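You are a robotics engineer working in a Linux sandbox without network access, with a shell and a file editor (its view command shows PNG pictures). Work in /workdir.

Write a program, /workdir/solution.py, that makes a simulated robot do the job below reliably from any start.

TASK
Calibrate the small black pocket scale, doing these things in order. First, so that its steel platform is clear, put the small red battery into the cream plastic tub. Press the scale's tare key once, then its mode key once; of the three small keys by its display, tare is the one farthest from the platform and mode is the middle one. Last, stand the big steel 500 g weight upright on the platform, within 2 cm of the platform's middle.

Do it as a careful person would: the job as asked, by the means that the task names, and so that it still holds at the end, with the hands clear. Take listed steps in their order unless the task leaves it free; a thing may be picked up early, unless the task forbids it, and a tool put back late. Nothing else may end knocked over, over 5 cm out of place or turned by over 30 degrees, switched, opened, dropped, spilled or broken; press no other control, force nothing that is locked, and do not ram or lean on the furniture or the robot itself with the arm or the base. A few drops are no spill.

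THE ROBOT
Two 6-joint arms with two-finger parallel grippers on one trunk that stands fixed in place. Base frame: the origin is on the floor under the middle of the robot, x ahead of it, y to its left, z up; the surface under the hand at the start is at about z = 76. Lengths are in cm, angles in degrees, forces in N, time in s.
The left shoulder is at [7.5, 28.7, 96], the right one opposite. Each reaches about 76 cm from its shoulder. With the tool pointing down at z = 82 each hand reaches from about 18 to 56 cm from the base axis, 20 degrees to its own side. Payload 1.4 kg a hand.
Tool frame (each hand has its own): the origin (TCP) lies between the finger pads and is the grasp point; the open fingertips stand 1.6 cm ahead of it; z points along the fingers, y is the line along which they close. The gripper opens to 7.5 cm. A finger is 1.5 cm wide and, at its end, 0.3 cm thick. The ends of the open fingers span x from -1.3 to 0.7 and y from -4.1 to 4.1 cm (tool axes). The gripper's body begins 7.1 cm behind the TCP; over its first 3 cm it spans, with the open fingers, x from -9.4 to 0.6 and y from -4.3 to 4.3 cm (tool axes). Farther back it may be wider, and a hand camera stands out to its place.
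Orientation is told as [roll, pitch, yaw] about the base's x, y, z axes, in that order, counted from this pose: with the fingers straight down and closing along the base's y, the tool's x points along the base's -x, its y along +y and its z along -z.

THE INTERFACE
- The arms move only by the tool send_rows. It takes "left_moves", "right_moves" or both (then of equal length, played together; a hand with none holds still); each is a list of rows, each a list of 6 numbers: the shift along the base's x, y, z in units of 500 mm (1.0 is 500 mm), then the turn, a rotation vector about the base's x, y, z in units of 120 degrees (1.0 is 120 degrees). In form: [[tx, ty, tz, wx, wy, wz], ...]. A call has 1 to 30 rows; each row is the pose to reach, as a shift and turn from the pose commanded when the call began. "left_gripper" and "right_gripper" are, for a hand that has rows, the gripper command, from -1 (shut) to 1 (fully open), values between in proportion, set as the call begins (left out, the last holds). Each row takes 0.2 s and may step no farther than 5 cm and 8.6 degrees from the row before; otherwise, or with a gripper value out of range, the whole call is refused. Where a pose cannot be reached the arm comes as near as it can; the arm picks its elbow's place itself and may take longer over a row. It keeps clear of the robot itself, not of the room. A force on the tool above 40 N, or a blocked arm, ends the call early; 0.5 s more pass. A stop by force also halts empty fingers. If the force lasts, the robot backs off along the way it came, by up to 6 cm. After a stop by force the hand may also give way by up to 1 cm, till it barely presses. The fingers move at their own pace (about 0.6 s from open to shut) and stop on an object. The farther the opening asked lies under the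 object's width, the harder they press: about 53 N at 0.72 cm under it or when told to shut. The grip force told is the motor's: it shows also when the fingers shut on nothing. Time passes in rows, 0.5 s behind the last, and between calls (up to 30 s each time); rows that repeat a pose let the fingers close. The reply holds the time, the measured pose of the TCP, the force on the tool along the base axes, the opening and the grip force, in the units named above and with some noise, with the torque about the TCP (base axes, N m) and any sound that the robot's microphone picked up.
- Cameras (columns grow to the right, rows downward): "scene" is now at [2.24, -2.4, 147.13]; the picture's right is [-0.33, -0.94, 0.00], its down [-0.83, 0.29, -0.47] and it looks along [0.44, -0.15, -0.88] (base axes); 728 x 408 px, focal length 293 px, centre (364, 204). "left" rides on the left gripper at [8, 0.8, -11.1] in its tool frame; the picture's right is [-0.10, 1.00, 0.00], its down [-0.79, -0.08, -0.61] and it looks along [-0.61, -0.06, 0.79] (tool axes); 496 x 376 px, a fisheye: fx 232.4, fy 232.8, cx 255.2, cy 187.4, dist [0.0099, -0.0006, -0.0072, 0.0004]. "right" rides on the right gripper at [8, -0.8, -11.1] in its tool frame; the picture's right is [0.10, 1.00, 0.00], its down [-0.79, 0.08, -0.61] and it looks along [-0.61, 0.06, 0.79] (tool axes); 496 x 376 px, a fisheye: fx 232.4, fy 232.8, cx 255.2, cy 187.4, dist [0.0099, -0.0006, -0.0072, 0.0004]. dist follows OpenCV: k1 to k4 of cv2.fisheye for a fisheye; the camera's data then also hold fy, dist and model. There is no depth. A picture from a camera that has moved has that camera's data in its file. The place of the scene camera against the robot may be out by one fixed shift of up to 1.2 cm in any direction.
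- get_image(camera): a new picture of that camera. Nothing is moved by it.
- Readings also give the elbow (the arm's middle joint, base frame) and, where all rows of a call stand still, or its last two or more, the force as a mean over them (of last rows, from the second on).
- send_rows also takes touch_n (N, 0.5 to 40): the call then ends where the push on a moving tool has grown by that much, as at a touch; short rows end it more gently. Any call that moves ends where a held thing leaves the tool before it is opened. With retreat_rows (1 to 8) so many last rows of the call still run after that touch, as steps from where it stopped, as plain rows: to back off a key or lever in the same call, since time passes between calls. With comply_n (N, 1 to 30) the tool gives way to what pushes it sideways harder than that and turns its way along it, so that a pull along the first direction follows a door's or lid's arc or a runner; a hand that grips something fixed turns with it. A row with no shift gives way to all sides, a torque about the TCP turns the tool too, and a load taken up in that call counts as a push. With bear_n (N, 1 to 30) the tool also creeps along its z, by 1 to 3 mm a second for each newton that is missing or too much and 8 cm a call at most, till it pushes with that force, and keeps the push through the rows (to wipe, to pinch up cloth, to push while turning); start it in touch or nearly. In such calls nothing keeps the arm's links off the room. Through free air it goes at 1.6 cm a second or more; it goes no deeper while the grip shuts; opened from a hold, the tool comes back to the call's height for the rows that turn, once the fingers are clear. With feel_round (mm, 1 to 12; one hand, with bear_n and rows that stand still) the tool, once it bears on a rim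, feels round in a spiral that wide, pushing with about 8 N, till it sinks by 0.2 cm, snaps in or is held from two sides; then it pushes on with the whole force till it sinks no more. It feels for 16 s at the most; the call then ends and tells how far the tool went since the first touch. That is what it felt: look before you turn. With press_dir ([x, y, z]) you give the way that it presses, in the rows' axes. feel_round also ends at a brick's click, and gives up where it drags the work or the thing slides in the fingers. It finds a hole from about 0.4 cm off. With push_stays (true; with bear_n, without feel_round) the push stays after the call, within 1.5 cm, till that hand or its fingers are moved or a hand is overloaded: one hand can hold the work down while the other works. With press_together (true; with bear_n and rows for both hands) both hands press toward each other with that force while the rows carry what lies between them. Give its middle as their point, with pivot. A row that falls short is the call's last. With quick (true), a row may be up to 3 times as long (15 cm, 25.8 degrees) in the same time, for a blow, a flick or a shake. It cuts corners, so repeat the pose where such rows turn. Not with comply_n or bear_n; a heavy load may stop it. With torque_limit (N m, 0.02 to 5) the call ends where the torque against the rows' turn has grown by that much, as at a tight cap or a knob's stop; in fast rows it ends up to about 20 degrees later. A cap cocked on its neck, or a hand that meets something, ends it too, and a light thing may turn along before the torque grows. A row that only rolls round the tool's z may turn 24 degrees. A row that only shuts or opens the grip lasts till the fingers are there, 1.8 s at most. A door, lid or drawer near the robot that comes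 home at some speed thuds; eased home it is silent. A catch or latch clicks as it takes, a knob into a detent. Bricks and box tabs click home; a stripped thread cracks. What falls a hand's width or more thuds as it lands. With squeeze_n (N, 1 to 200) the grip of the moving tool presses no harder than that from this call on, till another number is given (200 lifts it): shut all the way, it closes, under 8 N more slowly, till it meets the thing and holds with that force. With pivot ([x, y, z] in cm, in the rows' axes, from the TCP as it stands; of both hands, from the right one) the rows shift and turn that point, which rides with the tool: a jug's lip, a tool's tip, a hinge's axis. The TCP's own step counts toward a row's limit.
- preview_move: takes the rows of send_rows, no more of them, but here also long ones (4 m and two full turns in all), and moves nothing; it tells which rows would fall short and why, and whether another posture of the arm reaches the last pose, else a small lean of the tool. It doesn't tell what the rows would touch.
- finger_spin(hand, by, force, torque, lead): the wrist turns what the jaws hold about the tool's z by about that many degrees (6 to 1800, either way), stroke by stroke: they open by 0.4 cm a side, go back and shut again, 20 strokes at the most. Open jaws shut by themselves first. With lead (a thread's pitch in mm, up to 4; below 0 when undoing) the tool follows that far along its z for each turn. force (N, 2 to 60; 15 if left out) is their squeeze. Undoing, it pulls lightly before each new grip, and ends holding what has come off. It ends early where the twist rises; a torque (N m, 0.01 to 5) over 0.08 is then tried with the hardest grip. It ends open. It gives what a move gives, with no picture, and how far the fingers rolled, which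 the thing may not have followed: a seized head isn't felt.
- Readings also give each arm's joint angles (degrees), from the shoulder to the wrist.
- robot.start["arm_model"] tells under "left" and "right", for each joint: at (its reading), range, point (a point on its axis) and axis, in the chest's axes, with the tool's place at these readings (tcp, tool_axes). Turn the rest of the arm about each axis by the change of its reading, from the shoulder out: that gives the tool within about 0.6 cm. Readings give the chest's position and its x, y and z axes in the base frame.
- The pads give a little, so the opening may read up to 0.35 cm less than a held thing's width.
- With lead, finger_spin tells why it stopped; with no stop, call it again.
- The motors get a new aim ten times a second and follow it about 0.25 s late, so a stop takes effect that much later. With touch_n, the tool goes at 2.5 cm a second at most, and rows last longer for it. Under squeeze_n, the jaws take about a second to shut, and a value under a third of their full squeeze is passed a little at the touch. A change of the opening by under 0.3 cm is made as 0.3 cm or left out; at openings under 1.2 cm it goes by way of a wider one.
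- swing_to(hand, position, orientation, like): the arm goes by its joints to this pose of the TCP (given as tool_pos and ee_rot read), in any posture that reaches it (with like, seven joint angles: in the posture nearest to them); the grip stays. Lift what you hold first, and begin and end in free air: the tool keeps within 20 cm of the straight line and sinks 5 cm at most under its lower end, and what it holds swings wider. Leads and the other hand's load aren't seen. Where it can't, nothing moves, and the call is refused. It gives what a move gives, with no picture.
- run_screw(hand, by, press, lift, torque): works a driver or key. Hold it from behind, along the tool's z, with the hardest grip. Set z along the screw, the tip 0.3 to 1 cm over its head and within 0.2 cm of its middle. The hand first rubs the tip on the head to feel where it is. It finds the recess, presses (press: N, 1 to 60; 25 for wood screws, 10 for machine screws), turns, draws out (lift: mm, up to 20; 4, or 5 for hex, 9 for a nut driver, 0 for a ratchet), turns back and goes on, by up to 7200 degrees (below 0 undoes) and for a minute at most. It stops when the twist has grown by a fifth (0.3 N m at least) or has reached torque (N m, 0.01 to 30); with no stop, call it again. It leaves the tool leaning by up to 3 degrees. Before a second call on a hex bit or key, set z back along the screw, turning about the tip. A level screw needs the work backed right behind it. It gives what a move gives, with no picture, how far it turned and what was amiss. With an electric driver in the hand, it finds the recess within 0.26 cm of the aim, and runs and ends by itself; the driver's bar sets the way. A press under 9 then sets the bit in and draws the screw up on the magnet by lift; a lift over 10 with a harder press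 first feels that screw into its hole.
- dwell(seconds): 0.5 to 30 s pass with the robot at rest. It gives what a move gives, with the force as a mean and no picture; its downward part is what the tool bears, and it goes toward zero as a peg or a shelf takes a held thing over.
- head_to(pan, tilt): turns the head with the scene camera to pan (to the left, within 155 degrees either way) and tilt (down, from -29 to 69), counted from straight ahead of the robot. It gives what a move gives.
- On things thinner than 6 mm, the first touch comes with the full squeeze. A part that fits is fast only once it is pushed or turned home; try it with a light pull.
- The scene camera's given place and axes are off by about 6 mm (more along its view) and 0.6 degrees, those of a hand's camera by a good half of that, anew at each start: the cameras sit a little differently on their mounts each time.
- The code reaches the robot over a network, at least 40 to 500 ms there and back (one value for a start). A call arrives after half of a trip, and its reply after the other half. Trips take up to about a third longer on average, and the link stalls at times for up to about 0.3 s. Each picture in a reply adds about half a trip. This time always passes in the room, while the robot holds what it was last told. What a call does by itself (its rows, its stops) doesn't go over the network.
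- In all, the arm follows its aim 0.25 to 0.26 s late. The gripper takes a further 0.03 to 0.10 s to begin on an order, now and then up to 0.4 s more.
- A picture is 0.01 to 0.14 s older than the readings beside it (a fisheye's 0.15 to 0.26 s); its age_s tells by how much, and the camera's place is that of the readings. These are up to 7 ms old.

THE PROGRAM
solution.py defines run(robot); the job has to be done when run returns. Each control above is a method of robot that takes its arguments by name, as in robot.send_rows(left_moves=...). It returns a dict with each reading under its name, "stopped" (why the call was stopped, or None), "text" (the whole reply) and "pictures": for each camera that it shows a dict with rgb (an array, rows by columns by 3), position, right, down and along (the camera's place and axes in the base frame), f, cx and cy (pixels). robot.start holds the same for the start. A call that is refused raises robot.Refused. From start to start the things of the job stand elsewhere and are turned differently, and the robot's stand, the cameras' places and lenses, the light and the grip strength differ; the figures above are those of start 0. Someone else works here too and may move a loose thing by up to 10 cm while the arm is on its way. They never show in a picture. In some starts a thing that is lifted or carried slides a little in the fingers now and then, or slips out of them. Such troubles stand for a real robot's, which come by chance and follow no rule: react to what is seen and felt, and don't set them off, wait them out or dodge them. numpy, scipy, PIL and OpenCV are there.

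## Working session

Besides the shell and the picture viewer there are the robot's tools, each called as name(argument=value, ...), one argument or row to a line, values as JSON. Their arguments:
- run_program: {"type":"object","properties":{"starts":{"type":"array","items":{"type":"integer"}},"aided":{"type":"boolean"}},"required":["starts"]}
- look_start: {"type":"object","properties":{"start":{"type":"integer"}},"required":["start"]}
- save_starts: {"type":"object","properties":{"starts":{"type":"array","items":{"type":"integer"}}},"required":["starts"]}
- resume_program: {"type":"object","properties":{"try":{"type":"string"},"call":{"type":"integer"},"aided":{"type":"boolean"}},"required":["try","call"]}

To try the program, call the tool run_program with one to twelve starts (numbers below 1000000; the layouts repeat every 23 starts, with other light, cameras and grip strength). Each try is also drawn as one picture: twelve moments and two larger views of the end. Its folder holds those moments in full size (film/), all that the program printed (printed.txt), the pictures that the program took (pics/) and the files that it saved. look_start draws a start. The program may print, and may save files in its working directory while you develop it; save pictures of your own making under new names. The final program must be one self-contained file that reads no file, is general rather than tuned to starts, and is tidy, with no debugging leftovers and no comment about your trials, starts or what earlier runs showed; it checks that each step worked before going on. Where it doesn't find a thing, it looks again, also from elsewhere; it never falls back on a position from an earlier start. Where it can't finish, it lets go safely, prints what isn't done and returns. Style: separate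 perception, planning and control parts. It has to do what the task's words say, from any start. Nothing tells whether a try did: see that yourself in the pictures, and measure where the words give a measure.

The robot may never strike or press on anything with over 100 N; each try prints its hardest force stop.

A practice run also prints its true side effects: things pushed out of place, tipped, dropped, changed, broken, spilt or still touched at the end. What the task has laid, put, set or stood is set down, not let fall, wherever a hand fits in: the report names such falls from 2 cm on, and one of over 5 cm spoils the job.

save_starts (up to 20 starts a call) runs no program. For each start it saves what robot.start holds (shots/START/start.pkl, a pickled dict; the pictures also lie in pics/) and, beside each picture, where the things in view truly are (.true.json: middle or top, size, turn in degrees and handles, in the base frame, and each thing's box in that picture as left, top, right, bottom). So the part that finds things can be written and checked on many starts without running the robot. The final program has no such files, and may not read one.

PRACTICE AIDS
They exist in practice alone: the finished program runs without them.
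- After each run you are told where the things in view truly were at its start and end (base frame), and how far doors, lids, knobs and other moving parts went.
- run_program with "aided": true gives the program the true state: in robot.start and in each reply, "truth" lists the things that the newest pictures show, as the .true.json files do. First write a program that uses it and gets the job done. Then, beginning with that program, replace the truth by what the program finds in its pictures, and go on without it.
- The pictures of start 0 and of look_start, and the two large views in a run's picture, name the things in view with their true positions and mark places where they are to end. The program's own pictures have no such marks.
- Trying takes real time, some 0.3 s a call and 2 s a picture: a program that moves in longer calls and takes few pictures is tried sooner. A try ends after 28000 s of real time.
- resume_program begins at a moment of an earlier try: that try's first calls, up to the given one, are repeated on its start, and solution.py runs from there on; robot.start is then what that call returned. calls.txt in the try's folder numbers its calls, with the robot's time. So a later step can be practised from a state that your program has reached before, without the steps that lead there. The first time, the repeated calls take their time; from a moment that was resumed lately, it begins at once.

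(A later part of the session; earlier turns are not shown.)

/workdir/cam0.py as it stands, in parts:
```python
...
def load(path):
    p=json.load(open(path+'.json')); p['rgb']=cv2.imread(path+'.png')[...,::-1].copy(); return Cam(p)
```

View /workdir/v/a.png

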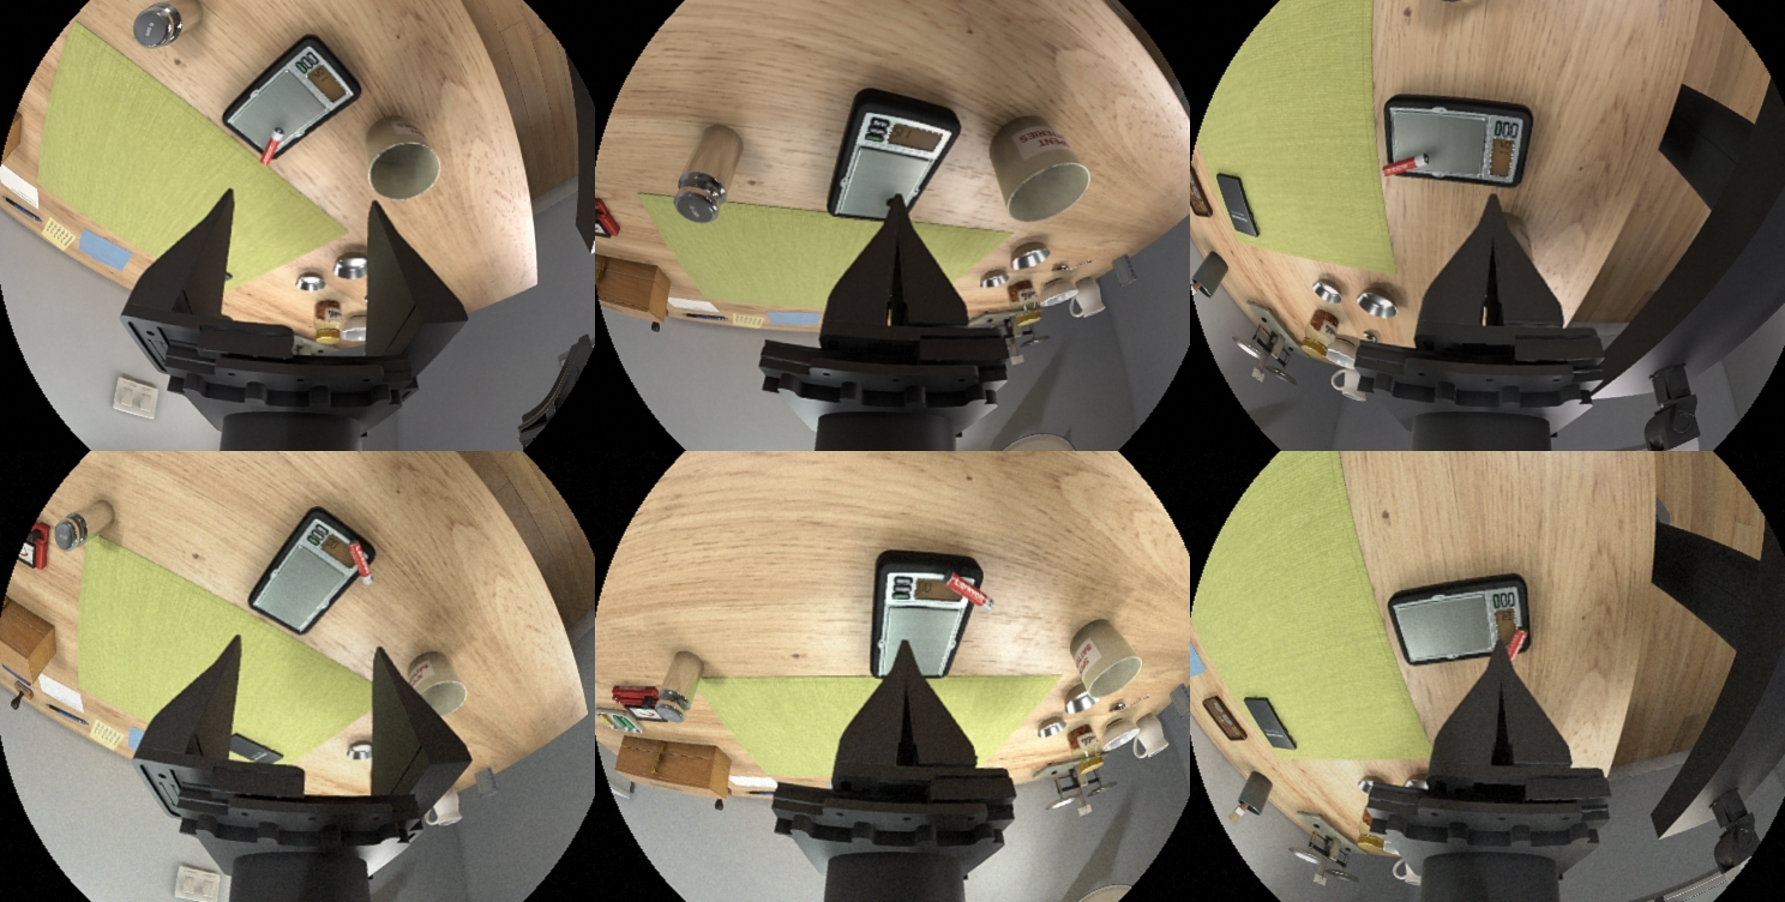

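```bash
mkdir -p /workdir/src; cd /workdir/src
cat > 00_head.py <<'E'
"""Calibrate the pocket scale: battery into the tub, tare key, mode key, weight onto the platform.

Lengths are in cm and angles in radians, unless a name says otherwise. A pose is a pair
(position, axes), with the axes as the columns of a matrix.
"""
from dataclasses import dataclass

import cv2
import numpy as np
from scipy.ndimage import gaussian_filter, map_coordinates, maximum_filter
from scipy.optimize import least_squares
from scipy.spatial.transform import Rotation

# ----------------------------------------------------------------------------------------------
# The things, the hand, and some geometry
# ----------------------------------------------------------------------------------------------

TABLE_Z = 76.0
UP = np.array([0.0, 0.0, 1.0])
FINGERS_DOWN = np.diag([-1.0, 1.0, -1.0])

# The scale's frame stands on the table under its middle; x runs from the keys to the platform.
SCALE_HALF = np.array([6.3, 3.8])
SCALE_TOP = 2.1
PLATFORM = np.array([1.4, 0.0, SCALE_TOP])
KEYS = {"tare": np.array([-4.91, -1.98, SCALE_TOP]),
        "mode": np.array([-4.26, -1.98, SCALE_TOP]),
        "power": np.array([-3.61, -1.98, SCALE_TOP])}

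BATTERY_RADIUS, BATTERY_RED_LENGTH, BATTERY_CAP_LENGTH = 0.5, 3.45, 1.0
TUB_RADIUS, TUB_HEIGHT = 3.5, 6.0
WEIGHT_RADIUS, WEIGHT_HEIGHT = 1.9, 6.6

# Tool frame: the edge of the fingertips on the camera's side, and the outline of one finger
# round its tip, with y counted from the finger's pad.
FULL_OPENING = 7.5
TIP_EDGE = np.array([0.54, 0.0, 1.66])
FINGER_OUTLINE = np.array([
    [0.75, 1.97, -4.39], [0.75, 1.65, -3.64], [0.75, 1.34, -2.89], [0.75, 1.02, -2.14],
    [0.75, 0.65, -1.14], [0.75, 0.52, -0.39], [0.75, 0.39, 0.36], [0.75, 0.27, 1.01],
    [0.54, 0.10, 1.66],
    [-0.73, 0.04, 1.41], [-1.11, 0.03, 0.91], [-1.54, 0.02, 0.36], [-2.12, 0.03, -0.39],
    [-2.70, 0.06, -1.14], [-3.28, 0.08, -1.89]])
FINGER_ROOT = np.array([[0.75, 0.0, -7.1], [0.75, 2.6, -7.1], [0.75, 2.4, -5.0], [-7.0, 0.0, -7.1]])


def rotation(vector):
    return cv2.Rodrigues(np.asarray(vector, float))[0]


def rotation_vector(matrix):
    return Rotation.from_matrix(matrix).as_rotvec()


def turned_by(yaw):
    return rotation(UP * yaw)


def heading(yaw):
    return np.array([np.cos(yaw), np.sin(yaw), 0.0])


def bearing(vector):
    return np.arctan2(vector[1], vector[0])


def unit(vectors):
    return vectors / (np.linalg.norm(vectors, axis=-1, keepdims=True) + 1e-12)


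def wrapped(angle, period=2 * np.pi):
    return (angle + period / 2) % period - period / 2


def at_height(point, z):
    return np.array([point[0], point[1], z])


def ground_distance(a, b):
    return np.hypot(a[0] - b[0], a[1] - b[1])


def placed(pose, points):
    """Points given in the frame of a pose, in the frame that the pose is told in."""
    return pose[0] + np.asarray(points) @ pose[1].T


def within(pose, points):
    """The inverse of placed."""
    return (np.asarray(points) - pose[0]) @ pose[1]


def relative(frame, pose):
    return within(frame, pose[0]), frame[1].T @ pose[1]


def composed(frame, pose):
    return placed(frame, pose[0]), frame[1] @ pose[1]


def between(start, end, share):
    turn = rotation_vector(end[1] @ start[1].T)
    return start[0] + share * (end[0] - start[0]), rotation(share * turn) @ start[1]


E
cat > 10_view.py <<'E'
# ----------------------------------------------------------------------------------------------
# Perception: pictures in, places of things out
# ----------------------------------------------------------------------------------------------

def camera_pose(picture):
    left, _, right = np.linalg.svd(np.array([picture[k] for k in ("right", "down", "along")]).T)
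    return np.array(picture["position"], float), left @ right


class View:
    """A picture, its lens, the camera's pose and the pixels that the robot's own hand hides."""

    def __init__(self, picture, pose=None):
        self.rgb = np.ascontiguousarray(picture["rgb"])
        self.pose = pose or camera_pose(picture)
        self.focal = np.array([picture["f"], picture.get("fy", picture["f"])])
        self.centre = np.array([picture["cx"], picture["cy"]])
        self.fisheye = picture.get("dist")
        self.hidden = np.zeros(self.rgb.shape[:2], bool)

    def _distortion(self, angle):
        return 1 + angle ** 2 * np.polyval(self.fisheye[::-1], angle ** 2)

    def project(self, points):
        local = within(self.pose, points)
        if self.fisheye is None:
            return local[..., :2] / np.maximum(local[..., 2:], 1e-3) * self.focal + self.centre
        radius = np.linalg.norm(local[..., :2], axis=-1, keepdims=True) + 1e-9
        angle = np.arctan2(radius, local[..., 2:])
        angle = angle * self._distortion(np.minimum(angle, 1.4))
        return local[..., :2] * angle / radius * self.focal + self.centre

    def rays(self, pixels):
        flat = (np.asarray(pixels, float) - self.centre) / self.focal
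        radius = np.linalg.norm(flat, axis=-1, keepdims=True) + 1e-9
        angle = np.arctan(radius) if self.fisheye is None else radius
        if self.fisheye is not None:
            for _ in range(5):
                angle = radius / self._distortion(angle)
        return np.concatenate([flat * np.sin(angle) / radius, np.cos(angle)], -1) @ self.pose[1].T

    def on_plane(self, pixels, z):
        rays = self.rays(pixels)
        return self.pose[0] + rays * (z - self.pose[0][2]) / np.minimum(rays[..., 2:], -1e-3)

    def sees(self, pixels):
        last = np.array(self.hidden.shape[::-1]) - 1
        index = np.clip(np.round(pixels), 0, last).astype(int)
        inside = ((pixels > 2) & (pixels < last - 2)).all(-1)
        return inside & ~self.hidden[index[..., 1], index[..., 0]]

    def pixels_per_cm(self, point):
        return self.focal[0] / np.linalg.norm(point - self.pose[0])

    def brightness(self):
        return gaussian_filter(self.rgb[..., 1:].mean(2), 0.5)

    def hide_hand(self, tool, opening):
        mask = np.zeros(self.hidden.shape, np.uint8)
        for side in (-1, 1):
            finger = (np.vstack([FINGER_OUTLINE, FINGER_ROOT]) + [0, opening / 2, 0]) * [1, side, 1]
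            corners = np.round(self.project(placed(tool, finger))).astype(np.int32)
            cv2.fillConvexPoly(mask, cv2.convexHull(corners), 1)
        mask[int(self.project(placed(tool, [0.75, 0, -5.0]))[1]):] = 1
        self.hidden = cv2.dilate(mask, np.ones((9, 9), np.uint8)) > 0


class TopView:
    """A level patch at height z as seen from straight above: rows along x, columns along y."""

    def __init__(self, view, middle, half, z, resolution):
        self.resolution = resolution
        steps = np.arange(-half, half, 0.5 / resolution)
        x, y = np.meshgrid(middle[0] + steps, middle[1] + steps, indexing="ij")
        points = np.dstack([x, y, np.full_like(x, z)])
        pixels = view.project(points).astype(np.float32)
        rgb = cv2.remap(view.rgb, pixels[..., 0], pixels[..., 1], cv2.INTER_LINEAR,
                        borderMode=cv2.BORDER_REPLICATE)
        self.rgb, self.points, self.seen = (
            cv2.resize(layer.astype(np.float32), None, fx=0.5, fy=0.5, interpolation=cv2.INTER_AREA)
            for layer in (rgb, points, view.sees(pixels)))

    def peaks(self, response, count, spacing):
        """The highest local maxima of a response, as (value, point)."""
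        tops = response == maximum_filter(response, int(2 * spacing * self.resolution) + 1)
        order = np.argsort(-response[tops])[:count]
        return list(zip(response[tops][order], self.points[tops][order].astype(float)))


def correlate(image, kernel):
    return cv2.filter2D(image.astype(np.float32), -1, kernel.astype(np.float32),
                        borderType=cv2.BORDER_REPLICATE)


@dataclass
class Outline:
    """Points on a thing's edges, in its own frame."""
    points: np.ndarray
    along: np.ndarray      # the direction of the edge
    rising: np.ndarray     # the direction in which the picture's value rises
    room: np.ndarray       # how far the edge may be sought without mistaking another for it


@dataclass
class Fit:
    pose: tuple
    score: float           # the share of the visible outline that the picture confirms
    visible: float         # the share of the outline that is in view


def steepest_rise(image, pixels, normals, reach):
    """Where the image rises most along each normal, within reach pixels, and by how much."""
    steps = np.arange(-reach - 1, reach + 1.01, 0.25)
    samples = pixels[:, None] + normals[:, None] * steps[:, None]
    profile = map_coordinates(image, [samples[..., 1], samples[..., 0]], order=1, mode="nearest")
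    rise, steps = profile[:, 6:] - profile[:, :-6], steps[3:-3]
    before, here, after = rise[:, :-2], rise[:, 1:-1], rise[:, 2:]
    peaks = np.where((here > before) & (here >= after), here, 0.0)
    best = (peaks * np.exp(-0.35 * (steps[1:-1] / reach) ** 2)).argmax(1)
    pick = np.arange(len(best)), best
    bend = np.minimum(before[pick] - 2 * here[pick] + after[pick], -1e-9)
    offset = steps[1:-1][best] + 0.25 * np.clip((before[pick] - after[pick]) / (2 * bend), -1, 1)
    return pixels + normals * offset[:, None], peaks[pick]


def fit_outline(view, image, outline, pose, reaches, contrast, stiffness, tolerance=0.7):
    """Move a pose till its outline lies on the image's edges, sought ever more narrowly.

    stiffness holds the pose back, in pixels per cm of shift and per radian of turn. The blur
    that lets bright areas spread over dark ones is fitted along with the pose.
    """
    start, change = pose, np.zeros(7)
    ppc = view.pixels_per_cm(pose[0])

    def moved(x):
        return start[0] + x[:3], rotation(x[3:6]) @ start[1]

    for reach in reaches:
        pixels, along, rising = (view.project(placed(pose, outline.points + 0.01 * way))
                                 for way in (0, outline.along, outline.rising))
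        normals = unit((along - pixels)[:, ::-1] * [-1, 1])
        normals *= np.sign(((rising - pixels) * normals).sum(1, keepdims=True))
        reach_px = max(1.5, reach * ppc)
        found, strength = steepest_rise(image, pixels, normals, reach_px)
        visible = view.sees(pixels)
        used = visible & (strength > contrast) & (outline.room >= reach)
        if used.sum() < 10:
            return Fit(start, 0.0, visible.mean())

        def gaps(x):
            model = view.project(placed(moved(x), outline.points[used]))
            return ((model - found[used]) * normals[used]).sum(1) - x[6]

        softness = max(tolerance / 2, reach_px / 5)
        change = least_squares(
            lambda x: np.r_[np.sign(g := gaps(x)) * softness * np.sqrt(np.log1p((g / softness) ** 2)),
                            x[:6] * stiffness, 2 * x[6]],
            change, method="lm", max_nfev=200).x
        pose = moved(change)
    return Fit(pose, (abs(gaps(change)) < tolerance).sum() / visible.sum(), visible.mean())


def find_fingers(view, tool, opening):
    """The tool's pose as the outline of its open fingers shows it."""
    along = np.gradient(FINGER_OUTLINE, axis=0)
    tip = FINGER_OUTLINE[:, 2].argmax()
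    along[tip - 1], along[tip], along[tip + 1] = along[tip - 2], [0, 1, 0], along[tip + 2]
    rising = np.array([[0, 1, 0]] * tip + [[0, 0, 1]] + [[0, -1, 0]] * (len(along) - tip - 1))
    both = [np.vstack([part, part * [1, -1, 1]])
            for part in (FINGER_OUTLINE + [0, opening / 2, 0], along, rising)]
    outline = Outline(*both, np.full(2 * len(along), np.inf))
    return fit_outline(view, gaussian_filter(view.rgb.mean(2), 0.5), outline, tool,
                       (0.8, 0.7, 0.35, 0.18, 0.12), 15, [0.5] * 3 + [1e4] * 3)


E
cat > 11_scale.py <<'E'
def scale_outline():
    rows = []

    def edge(start, end, z, rising, room, count):
        rows.extend([*point, z, *rising, room] for point in np.linspace(start, end, count))

    for y in np.linspace(-2.8, 2.8, 23):                                   # the panel's front
        rows.append([-5.595 + y * y / 60, y, 2.07, 1, -y / 30, 1.0])
    for side in (-1, 1):
        y = 3.05 * side
        edge((-5.2, y), (-2.9, y), 1.97, (0, -side), 1.0, 10)              # the panel's sides
        edge((-2.3, y), (0.5, y), 1.93, (0, -side), 1.0, 10)               # the platform's rails
        edge((2.2, y), (5.3, y), 1.93, (0, -side), 1.0, 10)
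        y = -1.98 + 0.64 * side
        edge((-4.95, y), (-3.55, y), 2.05, (0, side), 0.15, 3)             # the ends of the keys
    edge((5.22, -2.4), (5.22, 2.4), 2.08, (-1, 0), 1.0, 18)                # the platform's back
    edge((-5.08, -0.8), (-5.08, 2.3), 2.03, (-1, 0), 0.25, 14)             # the display
    edge((-3.37, -0.8), (-3.37, 2.3), 2.03, (1, 0), 0.25, 14)
    edge((-4.9, -1.07), (-3.5, -1.07), 1.97, (0, -1), 0.25, 7)
    edge((-4.9, 2.51), (-3.5, 2.51), 1.97, (0, 1), 0.25, 7)
    edge((-5.18, -2.35), (-5.18, -1.65), 2.05, (-1, 0), 0.15, 4)           # the row of keys
    edge((-3.35, -2.35), (-3.35, -1.65), 2.10, (1, 0), 0.15, 4)
    edge((-2.765, -2.4), (-2.765, 2.4), 2.05, (-1, 0), 0.15, 16)           # the panel's back
    rows = np.array(rows)
    rising = np.c_[rows[:, 3:5], np.zeros(len(rows))]
    return Outline(rows[:, :3], np.cross(rising, UP), rising, rows[:, 5])


SCALE_OUTLINE = scale_outline()


def scale_templates(yaw, side_wall, resolution, size):
    """Lightness and warmth of the scale from above; its wall shows shifted by side_wall."""
    count = 2 * int(8.5 * resolution) + 1
    steps = (np.arange(3 * count) - (3 * count - 1) / 2) / (3 * resolution * size)
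    grid = np.dstack(np.meshgrid(steps, steps, indexing="ij"))
    axes = turned_by(yaw)[:2, :2]
    outside = np.min([np.linalg.norm(np.maximum(abs((grid - share * side_wall) @ axes)
                                                - SCALE_HALF + 1.2, 0), axis=2) - 1.2
                      for share in (0, 0.5, 1)], axis=0)
    x, y = np.moveaxis(grid @ axes, 2, 0)
    lightness, warmth = (outside > 0) * 1.0, (outside > 0) * 1.0
    for x0, x1, y0, y1, light, warm in ((-5.5, 5.4, -3.1, 3.1, 0.8, 0),         # steel top
                                        (-2.5, 5.3, -2.75, 2.75, 0.7, 0),       # platform
                                        (-5.1, -3.3, -1.1, 2.55, 0.55, 1.2),    # display
                                        (-5.2, -3.3, -2.65, -1.35, 0.35, 0)):   # keys
        part = (x > x0) & (x < x1) & (y > y0) & (y < y1)
        lightness[part], warmth[part] = light, warm
    window, *layers = (cv2.resize(layer, (count, count), interpolation=cv2.INTER_AREA)
                       for layer in ((outside < 1) * 1.0, lightness, warmth))
    layers = [(layer - np.average(layer, weights=window)) * window for layer in layers]
    return [2 * layer / abs(layer).sum() for layer in layers]


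def match_scale(view, middle, half, yaws, sizes=(1.0,)):
    """Rough poses of the scale, as (likeness, pose), the likeliest first."""
    z = TABLE_Z + 2.0
    top = TopView(view, middle, half, z, 3.5)
    grey = top.rgb.mean(2)
    usual = top.seen > 0.5
    if usual.mean() < 0.05:
        return []
    lightness = np.clip(1 + np.log((grey + 1) / (np.percentile(grey[usual], 75) + 1)) / np.log(6), 0, 1)
    warmth = (top.rgb[..., 0] - top.rgb[..., 2]) / (top.rgb[..., 0] + top.rgb[..., 2] + 40)
    warmth = np.clip(warmth / max(np.percentile(warmth[usual], 75), 0.05), 0, 1.3)
    lightness[~usual], warmth[~usual] = 0.7, 0.5
    eye = view.pose[0]
    side_wall = (eye - middle)[:2] * 1.7 / (eye[2] - TABLE_Z)
    matches = []
    for size in sizes:
        for yaw in yaws:
            light, warm = scale_templates(yaw, side_wall, top.resolution, size)
            response = correlate(lightness, light) + 0.5 * correlate(warmth, warm)
            best = np.unravel_index(response.argmax(), response.shape)
            position = eye + (top.points[best] - eye) / size - (z - TABLE_Z) * UP
            matches.append((response[best], (position, turned_by(yaw))))
    return sorted(matches, key=lambda match: -match[0])


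def find_scale(view, expected, search=True):
    """The scale's full pose in a hand's picture, or None. It may have been moved."""
    image = view.brightness()

    def fitted(pose):
        fit = fit_outline(view, image, SCALE_OUTLINE, pose, (0.7, 0.4, 0.25, 0.15, 0.12), 8,
                          [0.02] * 3 + [3] * 3)
        level = fit.pose[1][2, 2] > np.cos(np.radians(10)) and abs(fit.pose[0][2] - TABLE_Z) < 3
        return fit.pose if level and fit.score > 0.75 and fit.visible > 0.4 else None

    pose = fitted(expected)
    for spread in (15, 180) if search else ():
        if pose is None:
            yaws = bearing(expected[1][:, 0]) + np.radians(np.arange(-spread, spread + 1, 7.5))
            sizes = (0.9, 1.0, 1.1) if spread < 180 else (1.0,)
            guesses = match_scale(view, expected[0], 17, yaws, sizes)[:4]
            pose = next(filter(None, (fitted(guess) for _, guess in guesses)), None)
    return pose


E
cat > 20_kin.py <<'E'
# ----------------------------------------------------------------------------------------------
# Planning: which hand, in which posture
# ----------------------------------------------------------------------------------------------

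class Kinematics:
    """One arm's six joints."""
    JOINTS = [0, 1, 3, 4, 5, 6]

    def __init__(self, start, side):
        model = start["arm_model"][side]
        chest = np.array(start["chest position"], float), np.array(start["chest axes"], float).T
        self.home = np.radians(model["at"])[self.JOINTS]
        self.limits = np.radians(model["range"])[self.JOINTS].T
        self.points = placed(chest, model["point"])[self.JOINTS]
        self.axes = unit((np.array(model["axis"]) @ chest[1].T)[self.JOINTS])
        tool_axes = Rotation.from_matrix(np.array(model["tool_axes"]).T).as_matrix()
        self.tool = composed(chest, (np.array(model["tcp"], float), tool_axes))
        self.shoulder = self.points[0]

    def chain(self, joints):
        """The tool's pose, and its shift and turn for a turn of each joint."""
        link, points, axes = (np.zeros(3), np.eye(3)), [], []
        for point, axis, angle in zip(self.points, self.axes, joints - self.home):
            points.append(placed(link, point))
            axes.append(link[1] @ axis)
            turn = rotation(axis * angle)
            link = composed(link, (point - turn @ point, turn))
        tool = composed(link, self.tool)
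        return tool, np.vstack([np.cross(axes, tool[0] - points).T, np.transpose(axes)])

    def pose(self, joints):
        return self.chain(joints)[0]

    def solve(self, pose, seed):
        """The joint angles near seed that give a pose, and whether they do."""
        joints, weights = np.array(seed), np.array([1, 1, 1, 20, 20, 20])
        for _ in range(30):
            now, jacobian = self.chain(joints)
            error = weights * np.r_[pose[0] - now[0], rotation_vector(pose[1] @ now[1].T)]
            if np.linalg.norm(error) < 2e-3:
                return joints, True
            jacobian = weights[:, None] * jacobian
            step = np.linalg.solve(jacobian.T @ jacobian + 0.3 * np.eye(6), jacobian.T @ error)
            joints = np.clip(joints + step * min(1, 0.4 / abs(step).max()), *self.limits)
        return joints, False


def tool_axes(yaw, pitch, roll=0.0):
    """Fingers that lean by pitch towards the heading yaw and by roll to its left."""
    return turned_by(yaw) @ rotation([roll, 0, 0]) @ rotation([0, -pitch, 0]) @ FINGERS_DOWN


def tool_pose(point, axes, tool_point=TIP_EDGE):
    """The tool's pose that puts one of its points at the given place."""
    return point - axes @ tool_point, axes


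E
cat > 30_hand.py <<'E'
# ----------------------------------------------------------------------------------------------
# Control
# ----------------------------------------------------------------------------------------------

class Hand:
    """One arm with its gripper and camera.

    The joints read a few degrees off: every sight of the level scale corrects these offsets, and
    all poses here are the corrected ones. Friction holds each joint behind its command by up to
    its dead band, so the rows that are sent lead each joint by as much.
    """
    DEAD_BAND = np.radians([0.25, 0.9, 0.55, 0.45, 0.2, 0.2])
    OFFSET_SPREAD = np.radians([0.5, 0.7, 1.0, 2.0, 2.0, 2.0])
    ROW_SHIFT, ROW_TURN = 2.5, np.radians(4.5)

    def __init__(self, robot, side):
        self.robot, self.side = robot, side
        self.kinematics = Kinematics(robot.start, side)
        self.offsets = np.zeros(6)
        self.offset_covariance = np.diag(self.OFFSET_SPREAD ** 2)
        self.lead = np.zeros(6)
        self._read(robot.start)
        self.read_mount = relative(self.kinematics.pose(self.joints),
                                   camera_pose(robot.start["pictures"][side]))
        self.mount = self.read_mount
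        self.mount_checked = False

    def _read(self, reply):
        angles = Rotation.from_euler("xyz", reply[f"{self.side}_ee_rot"], degrees=True)
        pose = np.array(reply[f"{self.side}_tool_pos"], float), angles.as_matrix() @ FINGERS_DOWN
        seed = np.radians(reply[f"{self.side}_joint angles"])[Kinematics.JOINTS]
        self.joints = self.kinematics.solve(pose, seed)[0]
        self.opening = reply[f"{self.side}_width"]
        self.force = np.array(reply[f"{self.side}_ft_force"], float)

    @property
    def pose(self):
        return self.kinematics.pose(self.joints + self.offsets)

    def _send(self, rows, **options):
        reply = self.robot.send_rows(**{f"{self.side}_moves": rows}, **options)
        self._read(reply)
        return reply["stopped"]

    def _row(self, start, end):
        turn = np.degrees(rotation_vector(end[1] @ start[1].T))
        return [float(value) for value in np.r_[(end[0] - start[0]) / 50, turn / 120]]

    def move(self, target, step=ROW_SHIFT, **options):
        """Go straight to a pose. Gives the reason if the robot stopped on the way."""
        start = self.pose
        turn = np.linalg.norm(rotation_vector(target[1] @ start[1].T))
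        count = int(max(np.linalg.norm(target[0] - start[0]) / step, turn / self.ROW_TURN)) + 1
        for shares in np.array_split(np.linspace(0, 1, count + 1)[1:], -(-count // 28)):
            stopped = self._follow([between(start, target, share) for share in shares], options)
            if stopped:
                return stopped
        return None

    def _follow(self, poses, options):
        before, joints, lead = self.joints, self.joints, self.lead
        commanded = self.kinematics.pose(joints + lead)
        rows = []
        for pose in poses:
            aim = self.kinematics.solve(pose, joints + self.offsets)[0] - self.offsets
            lead = np.clip(lead + 20 * (aim - joints), -self.DEAD_BAND, self.DEAD_BAND)
            joints = aim
            rows.append(self._row(commanded, self.kinematics.pose(joints + lead)))
        stopped = self._send(rows, **options)
        self.plan = before, self.lead, joints, lead
        self.lead = np.clip(lead + joints - self.joints, -self.DEAD_BAND, self.DEAD_BAND)
        return stopped

    def grip(self, opening, **options):
        command = float(np.clip(2 * opening / FULL_OPENING - 1, -1, 1))
        return self._send([[0.0] * 6] * 3, **{f"{self.side}_gripper": command}, **options)

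    def look(self):
        picture = self.robot.get_image(camera=self.side)["pictures"][self.side]
        tool = composed(camera_pose(picture), relative(self.read_mount, (np.zeros(3), np.eye(3))))
        self.joints = self.kinematics.solve(tool, self.joints)[0]
        view = View(picture, composed(self.pose, self.mount))
        if not self.mount_checked and self.opening > FULL_OPENING - 0.3:
            fingers = find_fingers(view, self.pose, self.opening)
            if fingers.score > 0.8:
                self.mount, self.mount_checked = relative(fingers.pose, view.pose), True
                view.pose = composed(self.pose, self.mount)
        view.hide_hand(self.pose, self.opening)
        return view

    def level(self, view, scale):
        """Correct the joints' offsets so that the scale stands level on the table in this view."""
        seen = relative(self.pose, scale)
        self.offset_covariance += np.diag((0.25 * self.OFFSET_SPREAD) ** 2)
        tool, jacobian = self.kinematics.chain(self.joints + self.offsets)
        shift, turn = jacobian[:3].T, jacobian[3:].T
        slope = np.c_[np.cross(turn, scale[1][:, 2])[:, :2],
                      (shift + np.cross(turn, placed(scale, PLATFORM) - tool[0]))[:, 2]].T
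        error = np.r_[-scale[1][:2, 2], TABLE_Z + SCALE_TOP - placed(scale, PLATFORM)[2]]
        noise = np.diag([0.006, 0.006, 0.03]) ** 2
        spread = self.offset_covariance
        gain = spread @ slope.T @ np.linalg.inv(slope @ spread @ slope.T + noise)
        self.offsets = self.offsets + gain @ error
        self.offset_covariance = spread - gain @ slope @ spread
        self.innov = error
        view.pose = composed(self.pose, self.mount)
        return composed(self.pose, seen)


E
cat > ../rec.py <<'E'
# ---- development recorder
import pickle as _pk
class _Rec:
    def __init__(s,r): s._r=r; s.start=r.start; s.Refused=r.Refused; s.log=[('start',{},r.start)]
    def __getattr__(s,n):
        f=getattr(s._r,n)
        def g(**k):
            r=f(**k); s.log.append((n,k,r)); return r
        return g
    def note(s,tag,**k): s.log.append(('note',tag,k))
_run=run
def run(robot):
    r=_Rec(robot)
    try: _run(r)
    finally: _pk.dump(r.log,open('log.pkl','wb'))
E
cd ..; cat > t9.py <<'E'
import glob,pickle,time
src=''.join(open(f).read() for f in sorted(glob.glob('src/*.py'))); exec(src)
np.set_printoptions(precision=2,suppress=True,linewidth=200)
class Fake:
    def __init__(s,st): s.start=st
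    def get_image(s,camera): return s.img
for st in [1,2,3,4,5,6,8,9,12,13,15,19]:
    log=pickle.load(open(f'runs/005_start{st}/log.pkl','rb'))
    fk=Fake(log[0][1]); H={h:Hand(fk,h) for h in ('left','right')}
    T=[r for t,r in log if t=='truth'][0]['T']; sc=T['pocket scale']
    exp=(np.array(sc['centre'][:2]+[76.]),turned_by(np.radians(sc['yaw']+90)))
    for h in H:
        fk.img=fk.start; H[h].look()
    print(st,[(H[h].mount_checked,H[h].mount[0]-H[h].read_mount[0]) for h in H])
    for tag,r in log[1:]:
        if 'time' in r: last=r
        for h in r.get('pictures',{}):
            if h=='scene' or tag not in('bat','scale'): continue
            H[h]._read(last); fk.img=r; v=H[h].look(); t=time.time(); p=find_scale(v,exp)
            if p is None: print('   ',tag,'none',time.time()-t); continue
            p=H[h].level(v,p); e=H[h].innov
            if st<5: print('   ',tag,h,round(time.time()-t,2),'innov',np.degrees(e[:2]),e[2].round(2),'pos',p[0]-exp[0],'yaw',np.degrees(bearing(p[1][:,0])).round(1),'off',np.degrees(H[h].offsets))
E
python3 t9.py
```

```text
1 [(True, array([-0.05, -0.19,  0.43])), (True, array([0.26, 0.2 , 0.08]))]
    bat left 0.06 innov [1.73 2.19] -0.45 pos [-0.73 -0.84  0.04] yaw -0.8 off [ 0.    0.47  0.47 -0.7  -2.56  0.87]
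    bat left 0.27 innov [-1.94 -1.28] 0.2 pos [ 0.33 -0.62  0.02] yaw 1.0 off [ 0.02  0.1   0.26 -1.07 -0.66  2.47]
    bat left 0.06 innov [ 0.13 -0.35] -0.1 pos [ 0.11 -0.42  0.  ] yaw 0.7 off [ 0.02  0.18  0.33 -0.95 -0.51  2.6 ]
    bat left 0.04 innov [ 0.38 -0.78] 0.04 pos [ 0.08 -0.21 -0.01] yaw 1.0 off [ 0.01  0.16  0.15 -0.28 -0.43  1.98]
    scale right 0.21 innov [-1.61 -1.69] -0.43 pos [0.57 0.27 0.03] yaw -2.5 off [ 0.    0.49  0.24 -2.96 -0.27 -0.01]
    scale right 0.18 innov [-0.81  1.53] 0.24 pos [ 1.06 -0.19 -0.01] yaw -0.6 off [-0.01  0.43 -0.21 -2.5   0.26 -2.43]
    scale right 0.19 innov [ 1.22 -1.32] -0.25 pos [0.7  0.41 0.01] yaw 2.1 off [ 0.01  0.52 -0.16 -2.52 -1.41 -4.78]
2 [(False, array([0., 0., 0.])), (True, array([ 0.09, -0.29, -0.2 ]))]
    bat left 0.2 innov [ 2.86 -3.45] -1.3 pos [-1.35  0.32  0.11] yaw -0.5 off [-0.    0.49  0.87  2.88  1.16 -0.28]
    bat left 0.2 innov [-1.52 -0.54] 0.28 pos [-0.92  0.63  0.01] yaw 0.3 off [0.05 0.28 0.61 2.49 2.2  0.56]
    bat left 0.2 innov [0.13 3.  ] -0.56 pos [-0.81 -0.39  0.05] yaw -2.8 off [ 0.13  0.71  0.72  0.75  0.09 -2.19]
    bat left 0.22 innov [ 0.35 -1.51] 0.27 pos [-0.86 -0.02 -0.02] yaw -4.6 off [ 0.18  0.59  0.16  1.92  0.23 -4.38]
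    scale right 0.19 innov [2.76 1.06] -1.44 pos [-1.36  0.84  0.05] yaw -0.8 off [ 0.    0.77  1.    1.08 -0.71  0.24]
    scale right 0.2 innov [0.42 1.02] 0.15 pos [-1.46  0.22 -0.01] yaw -1.5 off [ 0.03  0.58  0.78  2.   -0.24  0.32]
    scale right 0.24 innov [ 0.99 -1.44] -0.21 pos [-1.73  0.68  0.01] yaw 1.2 off [ 0.02  0.69  0.81  1.89 -1.81 -2.09]
3 [(True, array([ 0.05,  0.36, -0.4 ])), (False, array([0., 0., 0.]))]
    bat left 0.2 innov [ 0.77 -0.41] -0.57 pos [-0.5  -0.27  0.  ] yaw 1.1 off [ 0.    0.36  0.43  0.09 -0.07  0.02]
    bat left 0.04 innov [-0.18 -0.79] 0.23 pos [-0.22  0.12 -0.01] yaw 2.0 off [0.01 0.06 0.37 0.52 0.6  0.63]
    bat left 0.04 innov [0.13 2.65] -0.62 pos [-0.22 -0.53  0.04] yaw -1.1 off [ 0.05  0.59  0.5  -1.06 -1.4  -1.46]
    bat left 0.04 innov [-0.01 -2.05] 0.33 pos [-0.1  -0.41 -0.02] yaw -3.0 off [ 0.11  0.45 -0.17  0.2  -1.14 -4.5 ]
    scale right 0.18 innov [-2.36  0.29] -0.45 pos [0.41 0.07 0.03] yaw -6.1 off [-0.    0.61  0.41 -2.64  1.49 -0.54]
    scale right 0.19 innov [0.24 1.56] 0.11 pos [ 0.9  -0.88 -0.01] yaw -7.0 off [-0.03  0.44  0.22 -1.66  2.4  -0.61]
    scale right 0.3 innov [ 2.22 -2.87] -0.23 pos [ 0.07 -0.13  0.04] yaw -1.6 off [-0.08  0.33  0.21 -1.54 -1.09 -5.04]
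4 [(False, array([0., 0., 0.])), (True, array([-0.15,  0.27,  0.18]))]
    bat right 0.2 innov [ 0.22 -4.13] -0.67 pos [0.25 1.47 0.08] yaw -39.7 off [ 0.01  0.34  0.71 -1.38 -3.99  0.64]
    bat right 0.21 innov [-0.04  2.3 ] 0.06 pos [-0.05  0.94  0.01] yaw -42.6 off [ 0.03 -0.01  0.83 -1.25 -2.16  3.24]
    bat right 0.22 innov [0.76 0.16] 0.4 pos [ 0.3   0.86 -0.04] yaw -42.4 off [ 0.04 -0.32  0.28 -0.07 -1.92  3.3 ]
    bat right 0.04 innov [ 0.51 -0.59] -0.16 pos [-0.13  0.69  0.  ] yaw -43.8 off [ 0.04 -0.38  0.52  0.09 -2.1   4.35]
    scale right 0.2 innov [-0.81 -1.5 ] -0.62 pos [-0.04  1.26  0.04] yaw -43.1 off [ 0.04  0.22  1.26 -1.65 -3.3   3.78]
    scale right 0.26 innov [0.14 0.95] 0.22 pos [ 0.18  1.06 -0.01] yaw -42.5 off [ 0.06  0.49  0.49 -1.4  -2.85  3.33]
    scale right 0.05 innov [6.86 3.67] -0.05 pos [-3.11 -0.62  0.14] yaw -44.5 off [ 0.13  0.28  0.56  4.17 -0.9   4.92]
5 [(True, array([ 0.11,  0.35, -0.42])), (True, array([ 0.44, -0.35, -0.17]))]
6 [(True, array([ 0.21, -0.14,  0.7 ])), (True, array([0.01, 0.15, 0.17]))]
8 [(True, array([ 0.37,  0.  , -0.16])), (True, array([-0.34, -0.39,  0.21]))]
9 [(True, array([-0.45, -0.19, -0.23])), (True, array([ 0.09, -0.29,  0.3 ]))]
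    bat none 0.8470981121063232
12 [(True, array([-0.42,  0.07,  0.06])), (True, array([ 0.15, -0.16, -0.35]))]
13 [(True, array([-0.23, -0.26,  0.37])), (True, array([-0.  , -0.12,  0.  ]))]
15 [(True, array([-0.16,  0.02,  0.6 ])), (True, array([-0.18, -0.09,  0.51]))]
19 [(True, array([ 0.43,  0.05, -0.17])), (True, array([ 0.35,  0.07, -0.27]))]
```

```bash
cd /workdir; python3 - <<'E'
import re
s=open('src/30_hand.py').read()
a=s.index('    def level(self')
s=s[:a]+'''    def level(self, view, scale):
        """Correct the joints' offsets so that the scale stands level on the table in this view."""
        seen = relative(self.pose, scale)
        self.innov = None
        for _ in range(2):
            tool, jacobian = self.kinematics.chain(self.joints + self.offsets)
            scale = composed(tool, seen)
            platform, normal = placed(scale, PLATFORM), scale[1][:, 2]
            shifts, turns = jacobian[:3].T, jacobian[3:].T
            slope = np.c_[np.cross(turns, normal)[:, :2],
                          (shifts + np.cross(turns, platform - tool[0]))[:, 2]].T
            error = np.r_[-normal[:2], TABLE_Z + SCALE_TOP - platform[2]]
            if self.innov is None: self.innov = error
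            self.offsets += self.OFFSET_SHARE * (np.linalg.pinv(slope * self.OFFSET_SHARE) @ error)
        view.pose = composed(self.pose, self.mount)
        return composed(self.pose, seen)


'''
s=s.replace("    OFFSET_SPREAD = np.radians([0.5, 0.7, 1.0, 2.0, 2.0, 2.0])\n","    OFFSET_SHARE = np.array([0.0, 0.4, 0.5, 1.0, 1.0, 0.0])\n").replace("        self.offset_covariance = np.diag(self.OFFSET_SPREAD ** 2)\n","")
open('src/30_hand.py','w').write(s)
E
cat > t10.py <<'E'
import glob,pickle,time
src=''.join(open(f).read() for f in sorted(glob.glob('src/*.py'))); exec(src)
np.set_printoptions(precision=2,suppress=True,linewidth=200)
class Fake:
    def __init__(s,st): s.start=st
    def get_image(s,camera): return s.img
for st in [1,2,3,4,5,6,8,9,12,13,15,19]:
    log=pickle.load(open(f'runs/005_start{st}/log.pkl','rb'))
    fk=Fake(log[0][1]); H={h:Hand(fk,h) for h in ('left','right')}; out={'left':[],'right':[]}
    for tag,r in log:
        if 'time' in r: last=r
        for h in r.get('pictures',{}):
            if h=='scene' or last[h+'_width']<7.2: continue
            H[h]._read(last); fk.img=r; H[h].mount_checked=True; v=H[h].look(); v.hidden[:]=False
            f=find_fingers(v,H[h].pose,H[h].opening); out[h].append(np.r_[within(H[h].pose,f.pose[0]),f.score])
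    for h in out:
        o=np.array(out[h]); g=o[o[:,3]>.8]
        if len(g)>1: print(st,h,'scores',o[:,3],'mean',g[:,:3].mean(0),'range',np.ptp(g[:,:3],axis=0))
E
python3 t10.py
```

```text
1 left scores [0.97 0.93 1.   1.  ] mean [ 0.05  0.19 -0.43] range [0.01 0.   0.01]
1 right scores [0.97 1.   0.93 1.   0.9 ] mean [-0.26 -0.2  -0.06] range [0.01 0.   0.03]
2 left scores [0.8 1.  1.  1. ] mean [ 0.15 -0.56 -0.35] range [0.01 0.   0.01]
2 right scores [0.83 0.93 0.97 0.93 0.87] mean [-0.08  0.29  0.17] range [0.02 0.01 0.05]
3 left scores [0.93 1.   0.97 1.  ] mean [-0.04 -0.36  0.41] range [0.01 0.   0.02]
3 right scores [0.8  0.9  0.97 1.   1.  ] mean [ 0.04  0.24 -0.23] range [0.01 0.01 0.03]
4 right scores [1.   1.   1.   1.   1.   1.   0.97 1.  ] mean [ 0.15 -0.27 -0.18] range [0.01 0.   0.02]
5 left scores [0.9  1.   1.   0.83] mean [-0.12 -0.35  0.42] range [0.03 0.01 0.07]
5 right scores [0.87 0.93 0.8  0.9  0.8 ] mean [-0.44  0.35  0.18] range [0.01 0.   0.02]
6 left scores [0.87 0.97 1.   0.97] mean [-0.21  0.13 -0.71] range [0.01 0.01 0.03]
6 right scores [0.9  0.93 0.93 0.83 0.87] mean [-0.01 -0.15 -0.17] range [0.01 0.   0.03]
8 left scores [1. 1. 1. 1.] mean [-0.37 -0.    0.17] range [0.01 0.   0.03]
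8 right scores [1.   1.   1.   1.   0.97] mean [ 0.35  0.39 -0.23] range [0.01 0.   0.03]
9 left scores [0.93 0.97 1.   1.  ] mean [0.45 0.19 0.23] range [0.   0.   0.01]
9 right scores [0.93 1.   0.9  0.97 0.93] mean [-0.1   0.29 -0.32] range [0.01 0.   0.04]
12 left scores [0.83 1.   1.   1.  ] mean [ 0.43 -0.07 -0.08] range [0.01 0.01 0.03]
12 right scores [0.87 1.   0.93 0.93 0.93] mean [-0.15  0.16  0.37] range [0.   0.   0.02]
13 left scores [0.9  0.93 0.97 0.97] mean [ 0.23  0.26 -0.37] range [0.01 0.   0.02]
13 right scores [0.9  1.   1.   1.   0.93] mean [ 0.    0.12 -0.01] range [0.01 0.   0.02]
15 left scores [0.97 0.93 0.97 0.9 ] mean [ 0.16 -0.02 -0.6 ] range [0.02 0.   0.01]
15 right scores [0.93 0.97 0.93 0.97 0.97] mean [ 0.16  0.1  -0.48] range [0.05 0.01 0.09]
19 left scores [0.83 0.77 0.87 0.9 ] mean [-0.43 -0.05  0.14] range [0.01 0.   0.06]
19 right scores [1.   0.83 1.   1.   0.93] mean [-0.33 -0.07  0.24] range [0.03 0.01 0.06]
```

```bash
cd /workdir; cat > exp1.py <<'E'
def run(robot):
    np.set_printoptions(precision=2,suppress=True,linewidth=200)
    T={t['name']:t for t in robot.start['truth']}; sc=T['pocket scale']
    scale=(np.array(sc['centre'][:2]+[76.]),turned_by(np.radians(sc['yaw']+90)))
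    L,R=Hand(robot,'left'),Hand(robot,'right')
    L.move((np.array([26.,32,101]),FINGERS_DOWN))
    axes=tool_axes(bearing(scale[1][:,0]),np.radians(30))
    R.move(tool_pose(placed(scale,KEYS['tare']+[0,0,9]),axes))
    def look(tag):
        nonlocal scale
        v=R.look(); p=find_scale(v,scale)
        if p is None: print('none'); return
        scale=R.level(v,p); tip=within(scale,placed(R.pose,TIP_EDGE))
        tr=[t['now'] for t in robot.log[-1][2]['truth'] if 'key' in t['name']]
        b,l0,j,l1=R.plan
        print(tag,tip-KEYS[key],'dq',np.degrees(j-b)[:5],'err',np.degrees(R.joints-j)[:5],R.force,tr)
    key='tare'
    look('v')
    axes=tool_axes(bearing(scale[1][:,0]),np.radians(30))
    R.grip(0)
    for h in (4,2,1,.5,.25):
        R.move(tool_pose(placed(scale,KEYS[key]+[0,0,h]),axes),step=.5); look(h)
    for i in range(7):
        R._send([[0,0,-.15/50,0,0,0]]); look('d'); 
        t=robot.log[-2][2]['text']
        if 'sound' in t or 'click' in t: print([l for l in t.split('\n') if 'sound' in l or 'click' in l])
    R._send([[0,0,1/50,0,0,0],[0,0,2.5/50,0,0,0]]); R.lead=R.DEAD_BAND*np.sign(R.joints-R.plan[2]); look('up')
    key='mode'
    for h in (1.5,.8,.35):
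        R.move(tool_pose(placed(scale,KEYS[key]+[0,0,h]),axes),step=.5); look(h)
    z=R.pose[0][2]
    s=R._send([[0,0,-.1*i/50,0,0,0] for i in range(1,16)],touch_n=4); print(s,R.pose[0][2]-z); look('t')
    R._send([[0,0,1/50,0,0,0],[0,0,2.5/50,0,0,0]]); look('up')
E
cat src/*.py exp1.py rec.py > solution.py
```

```text
(no output)
```

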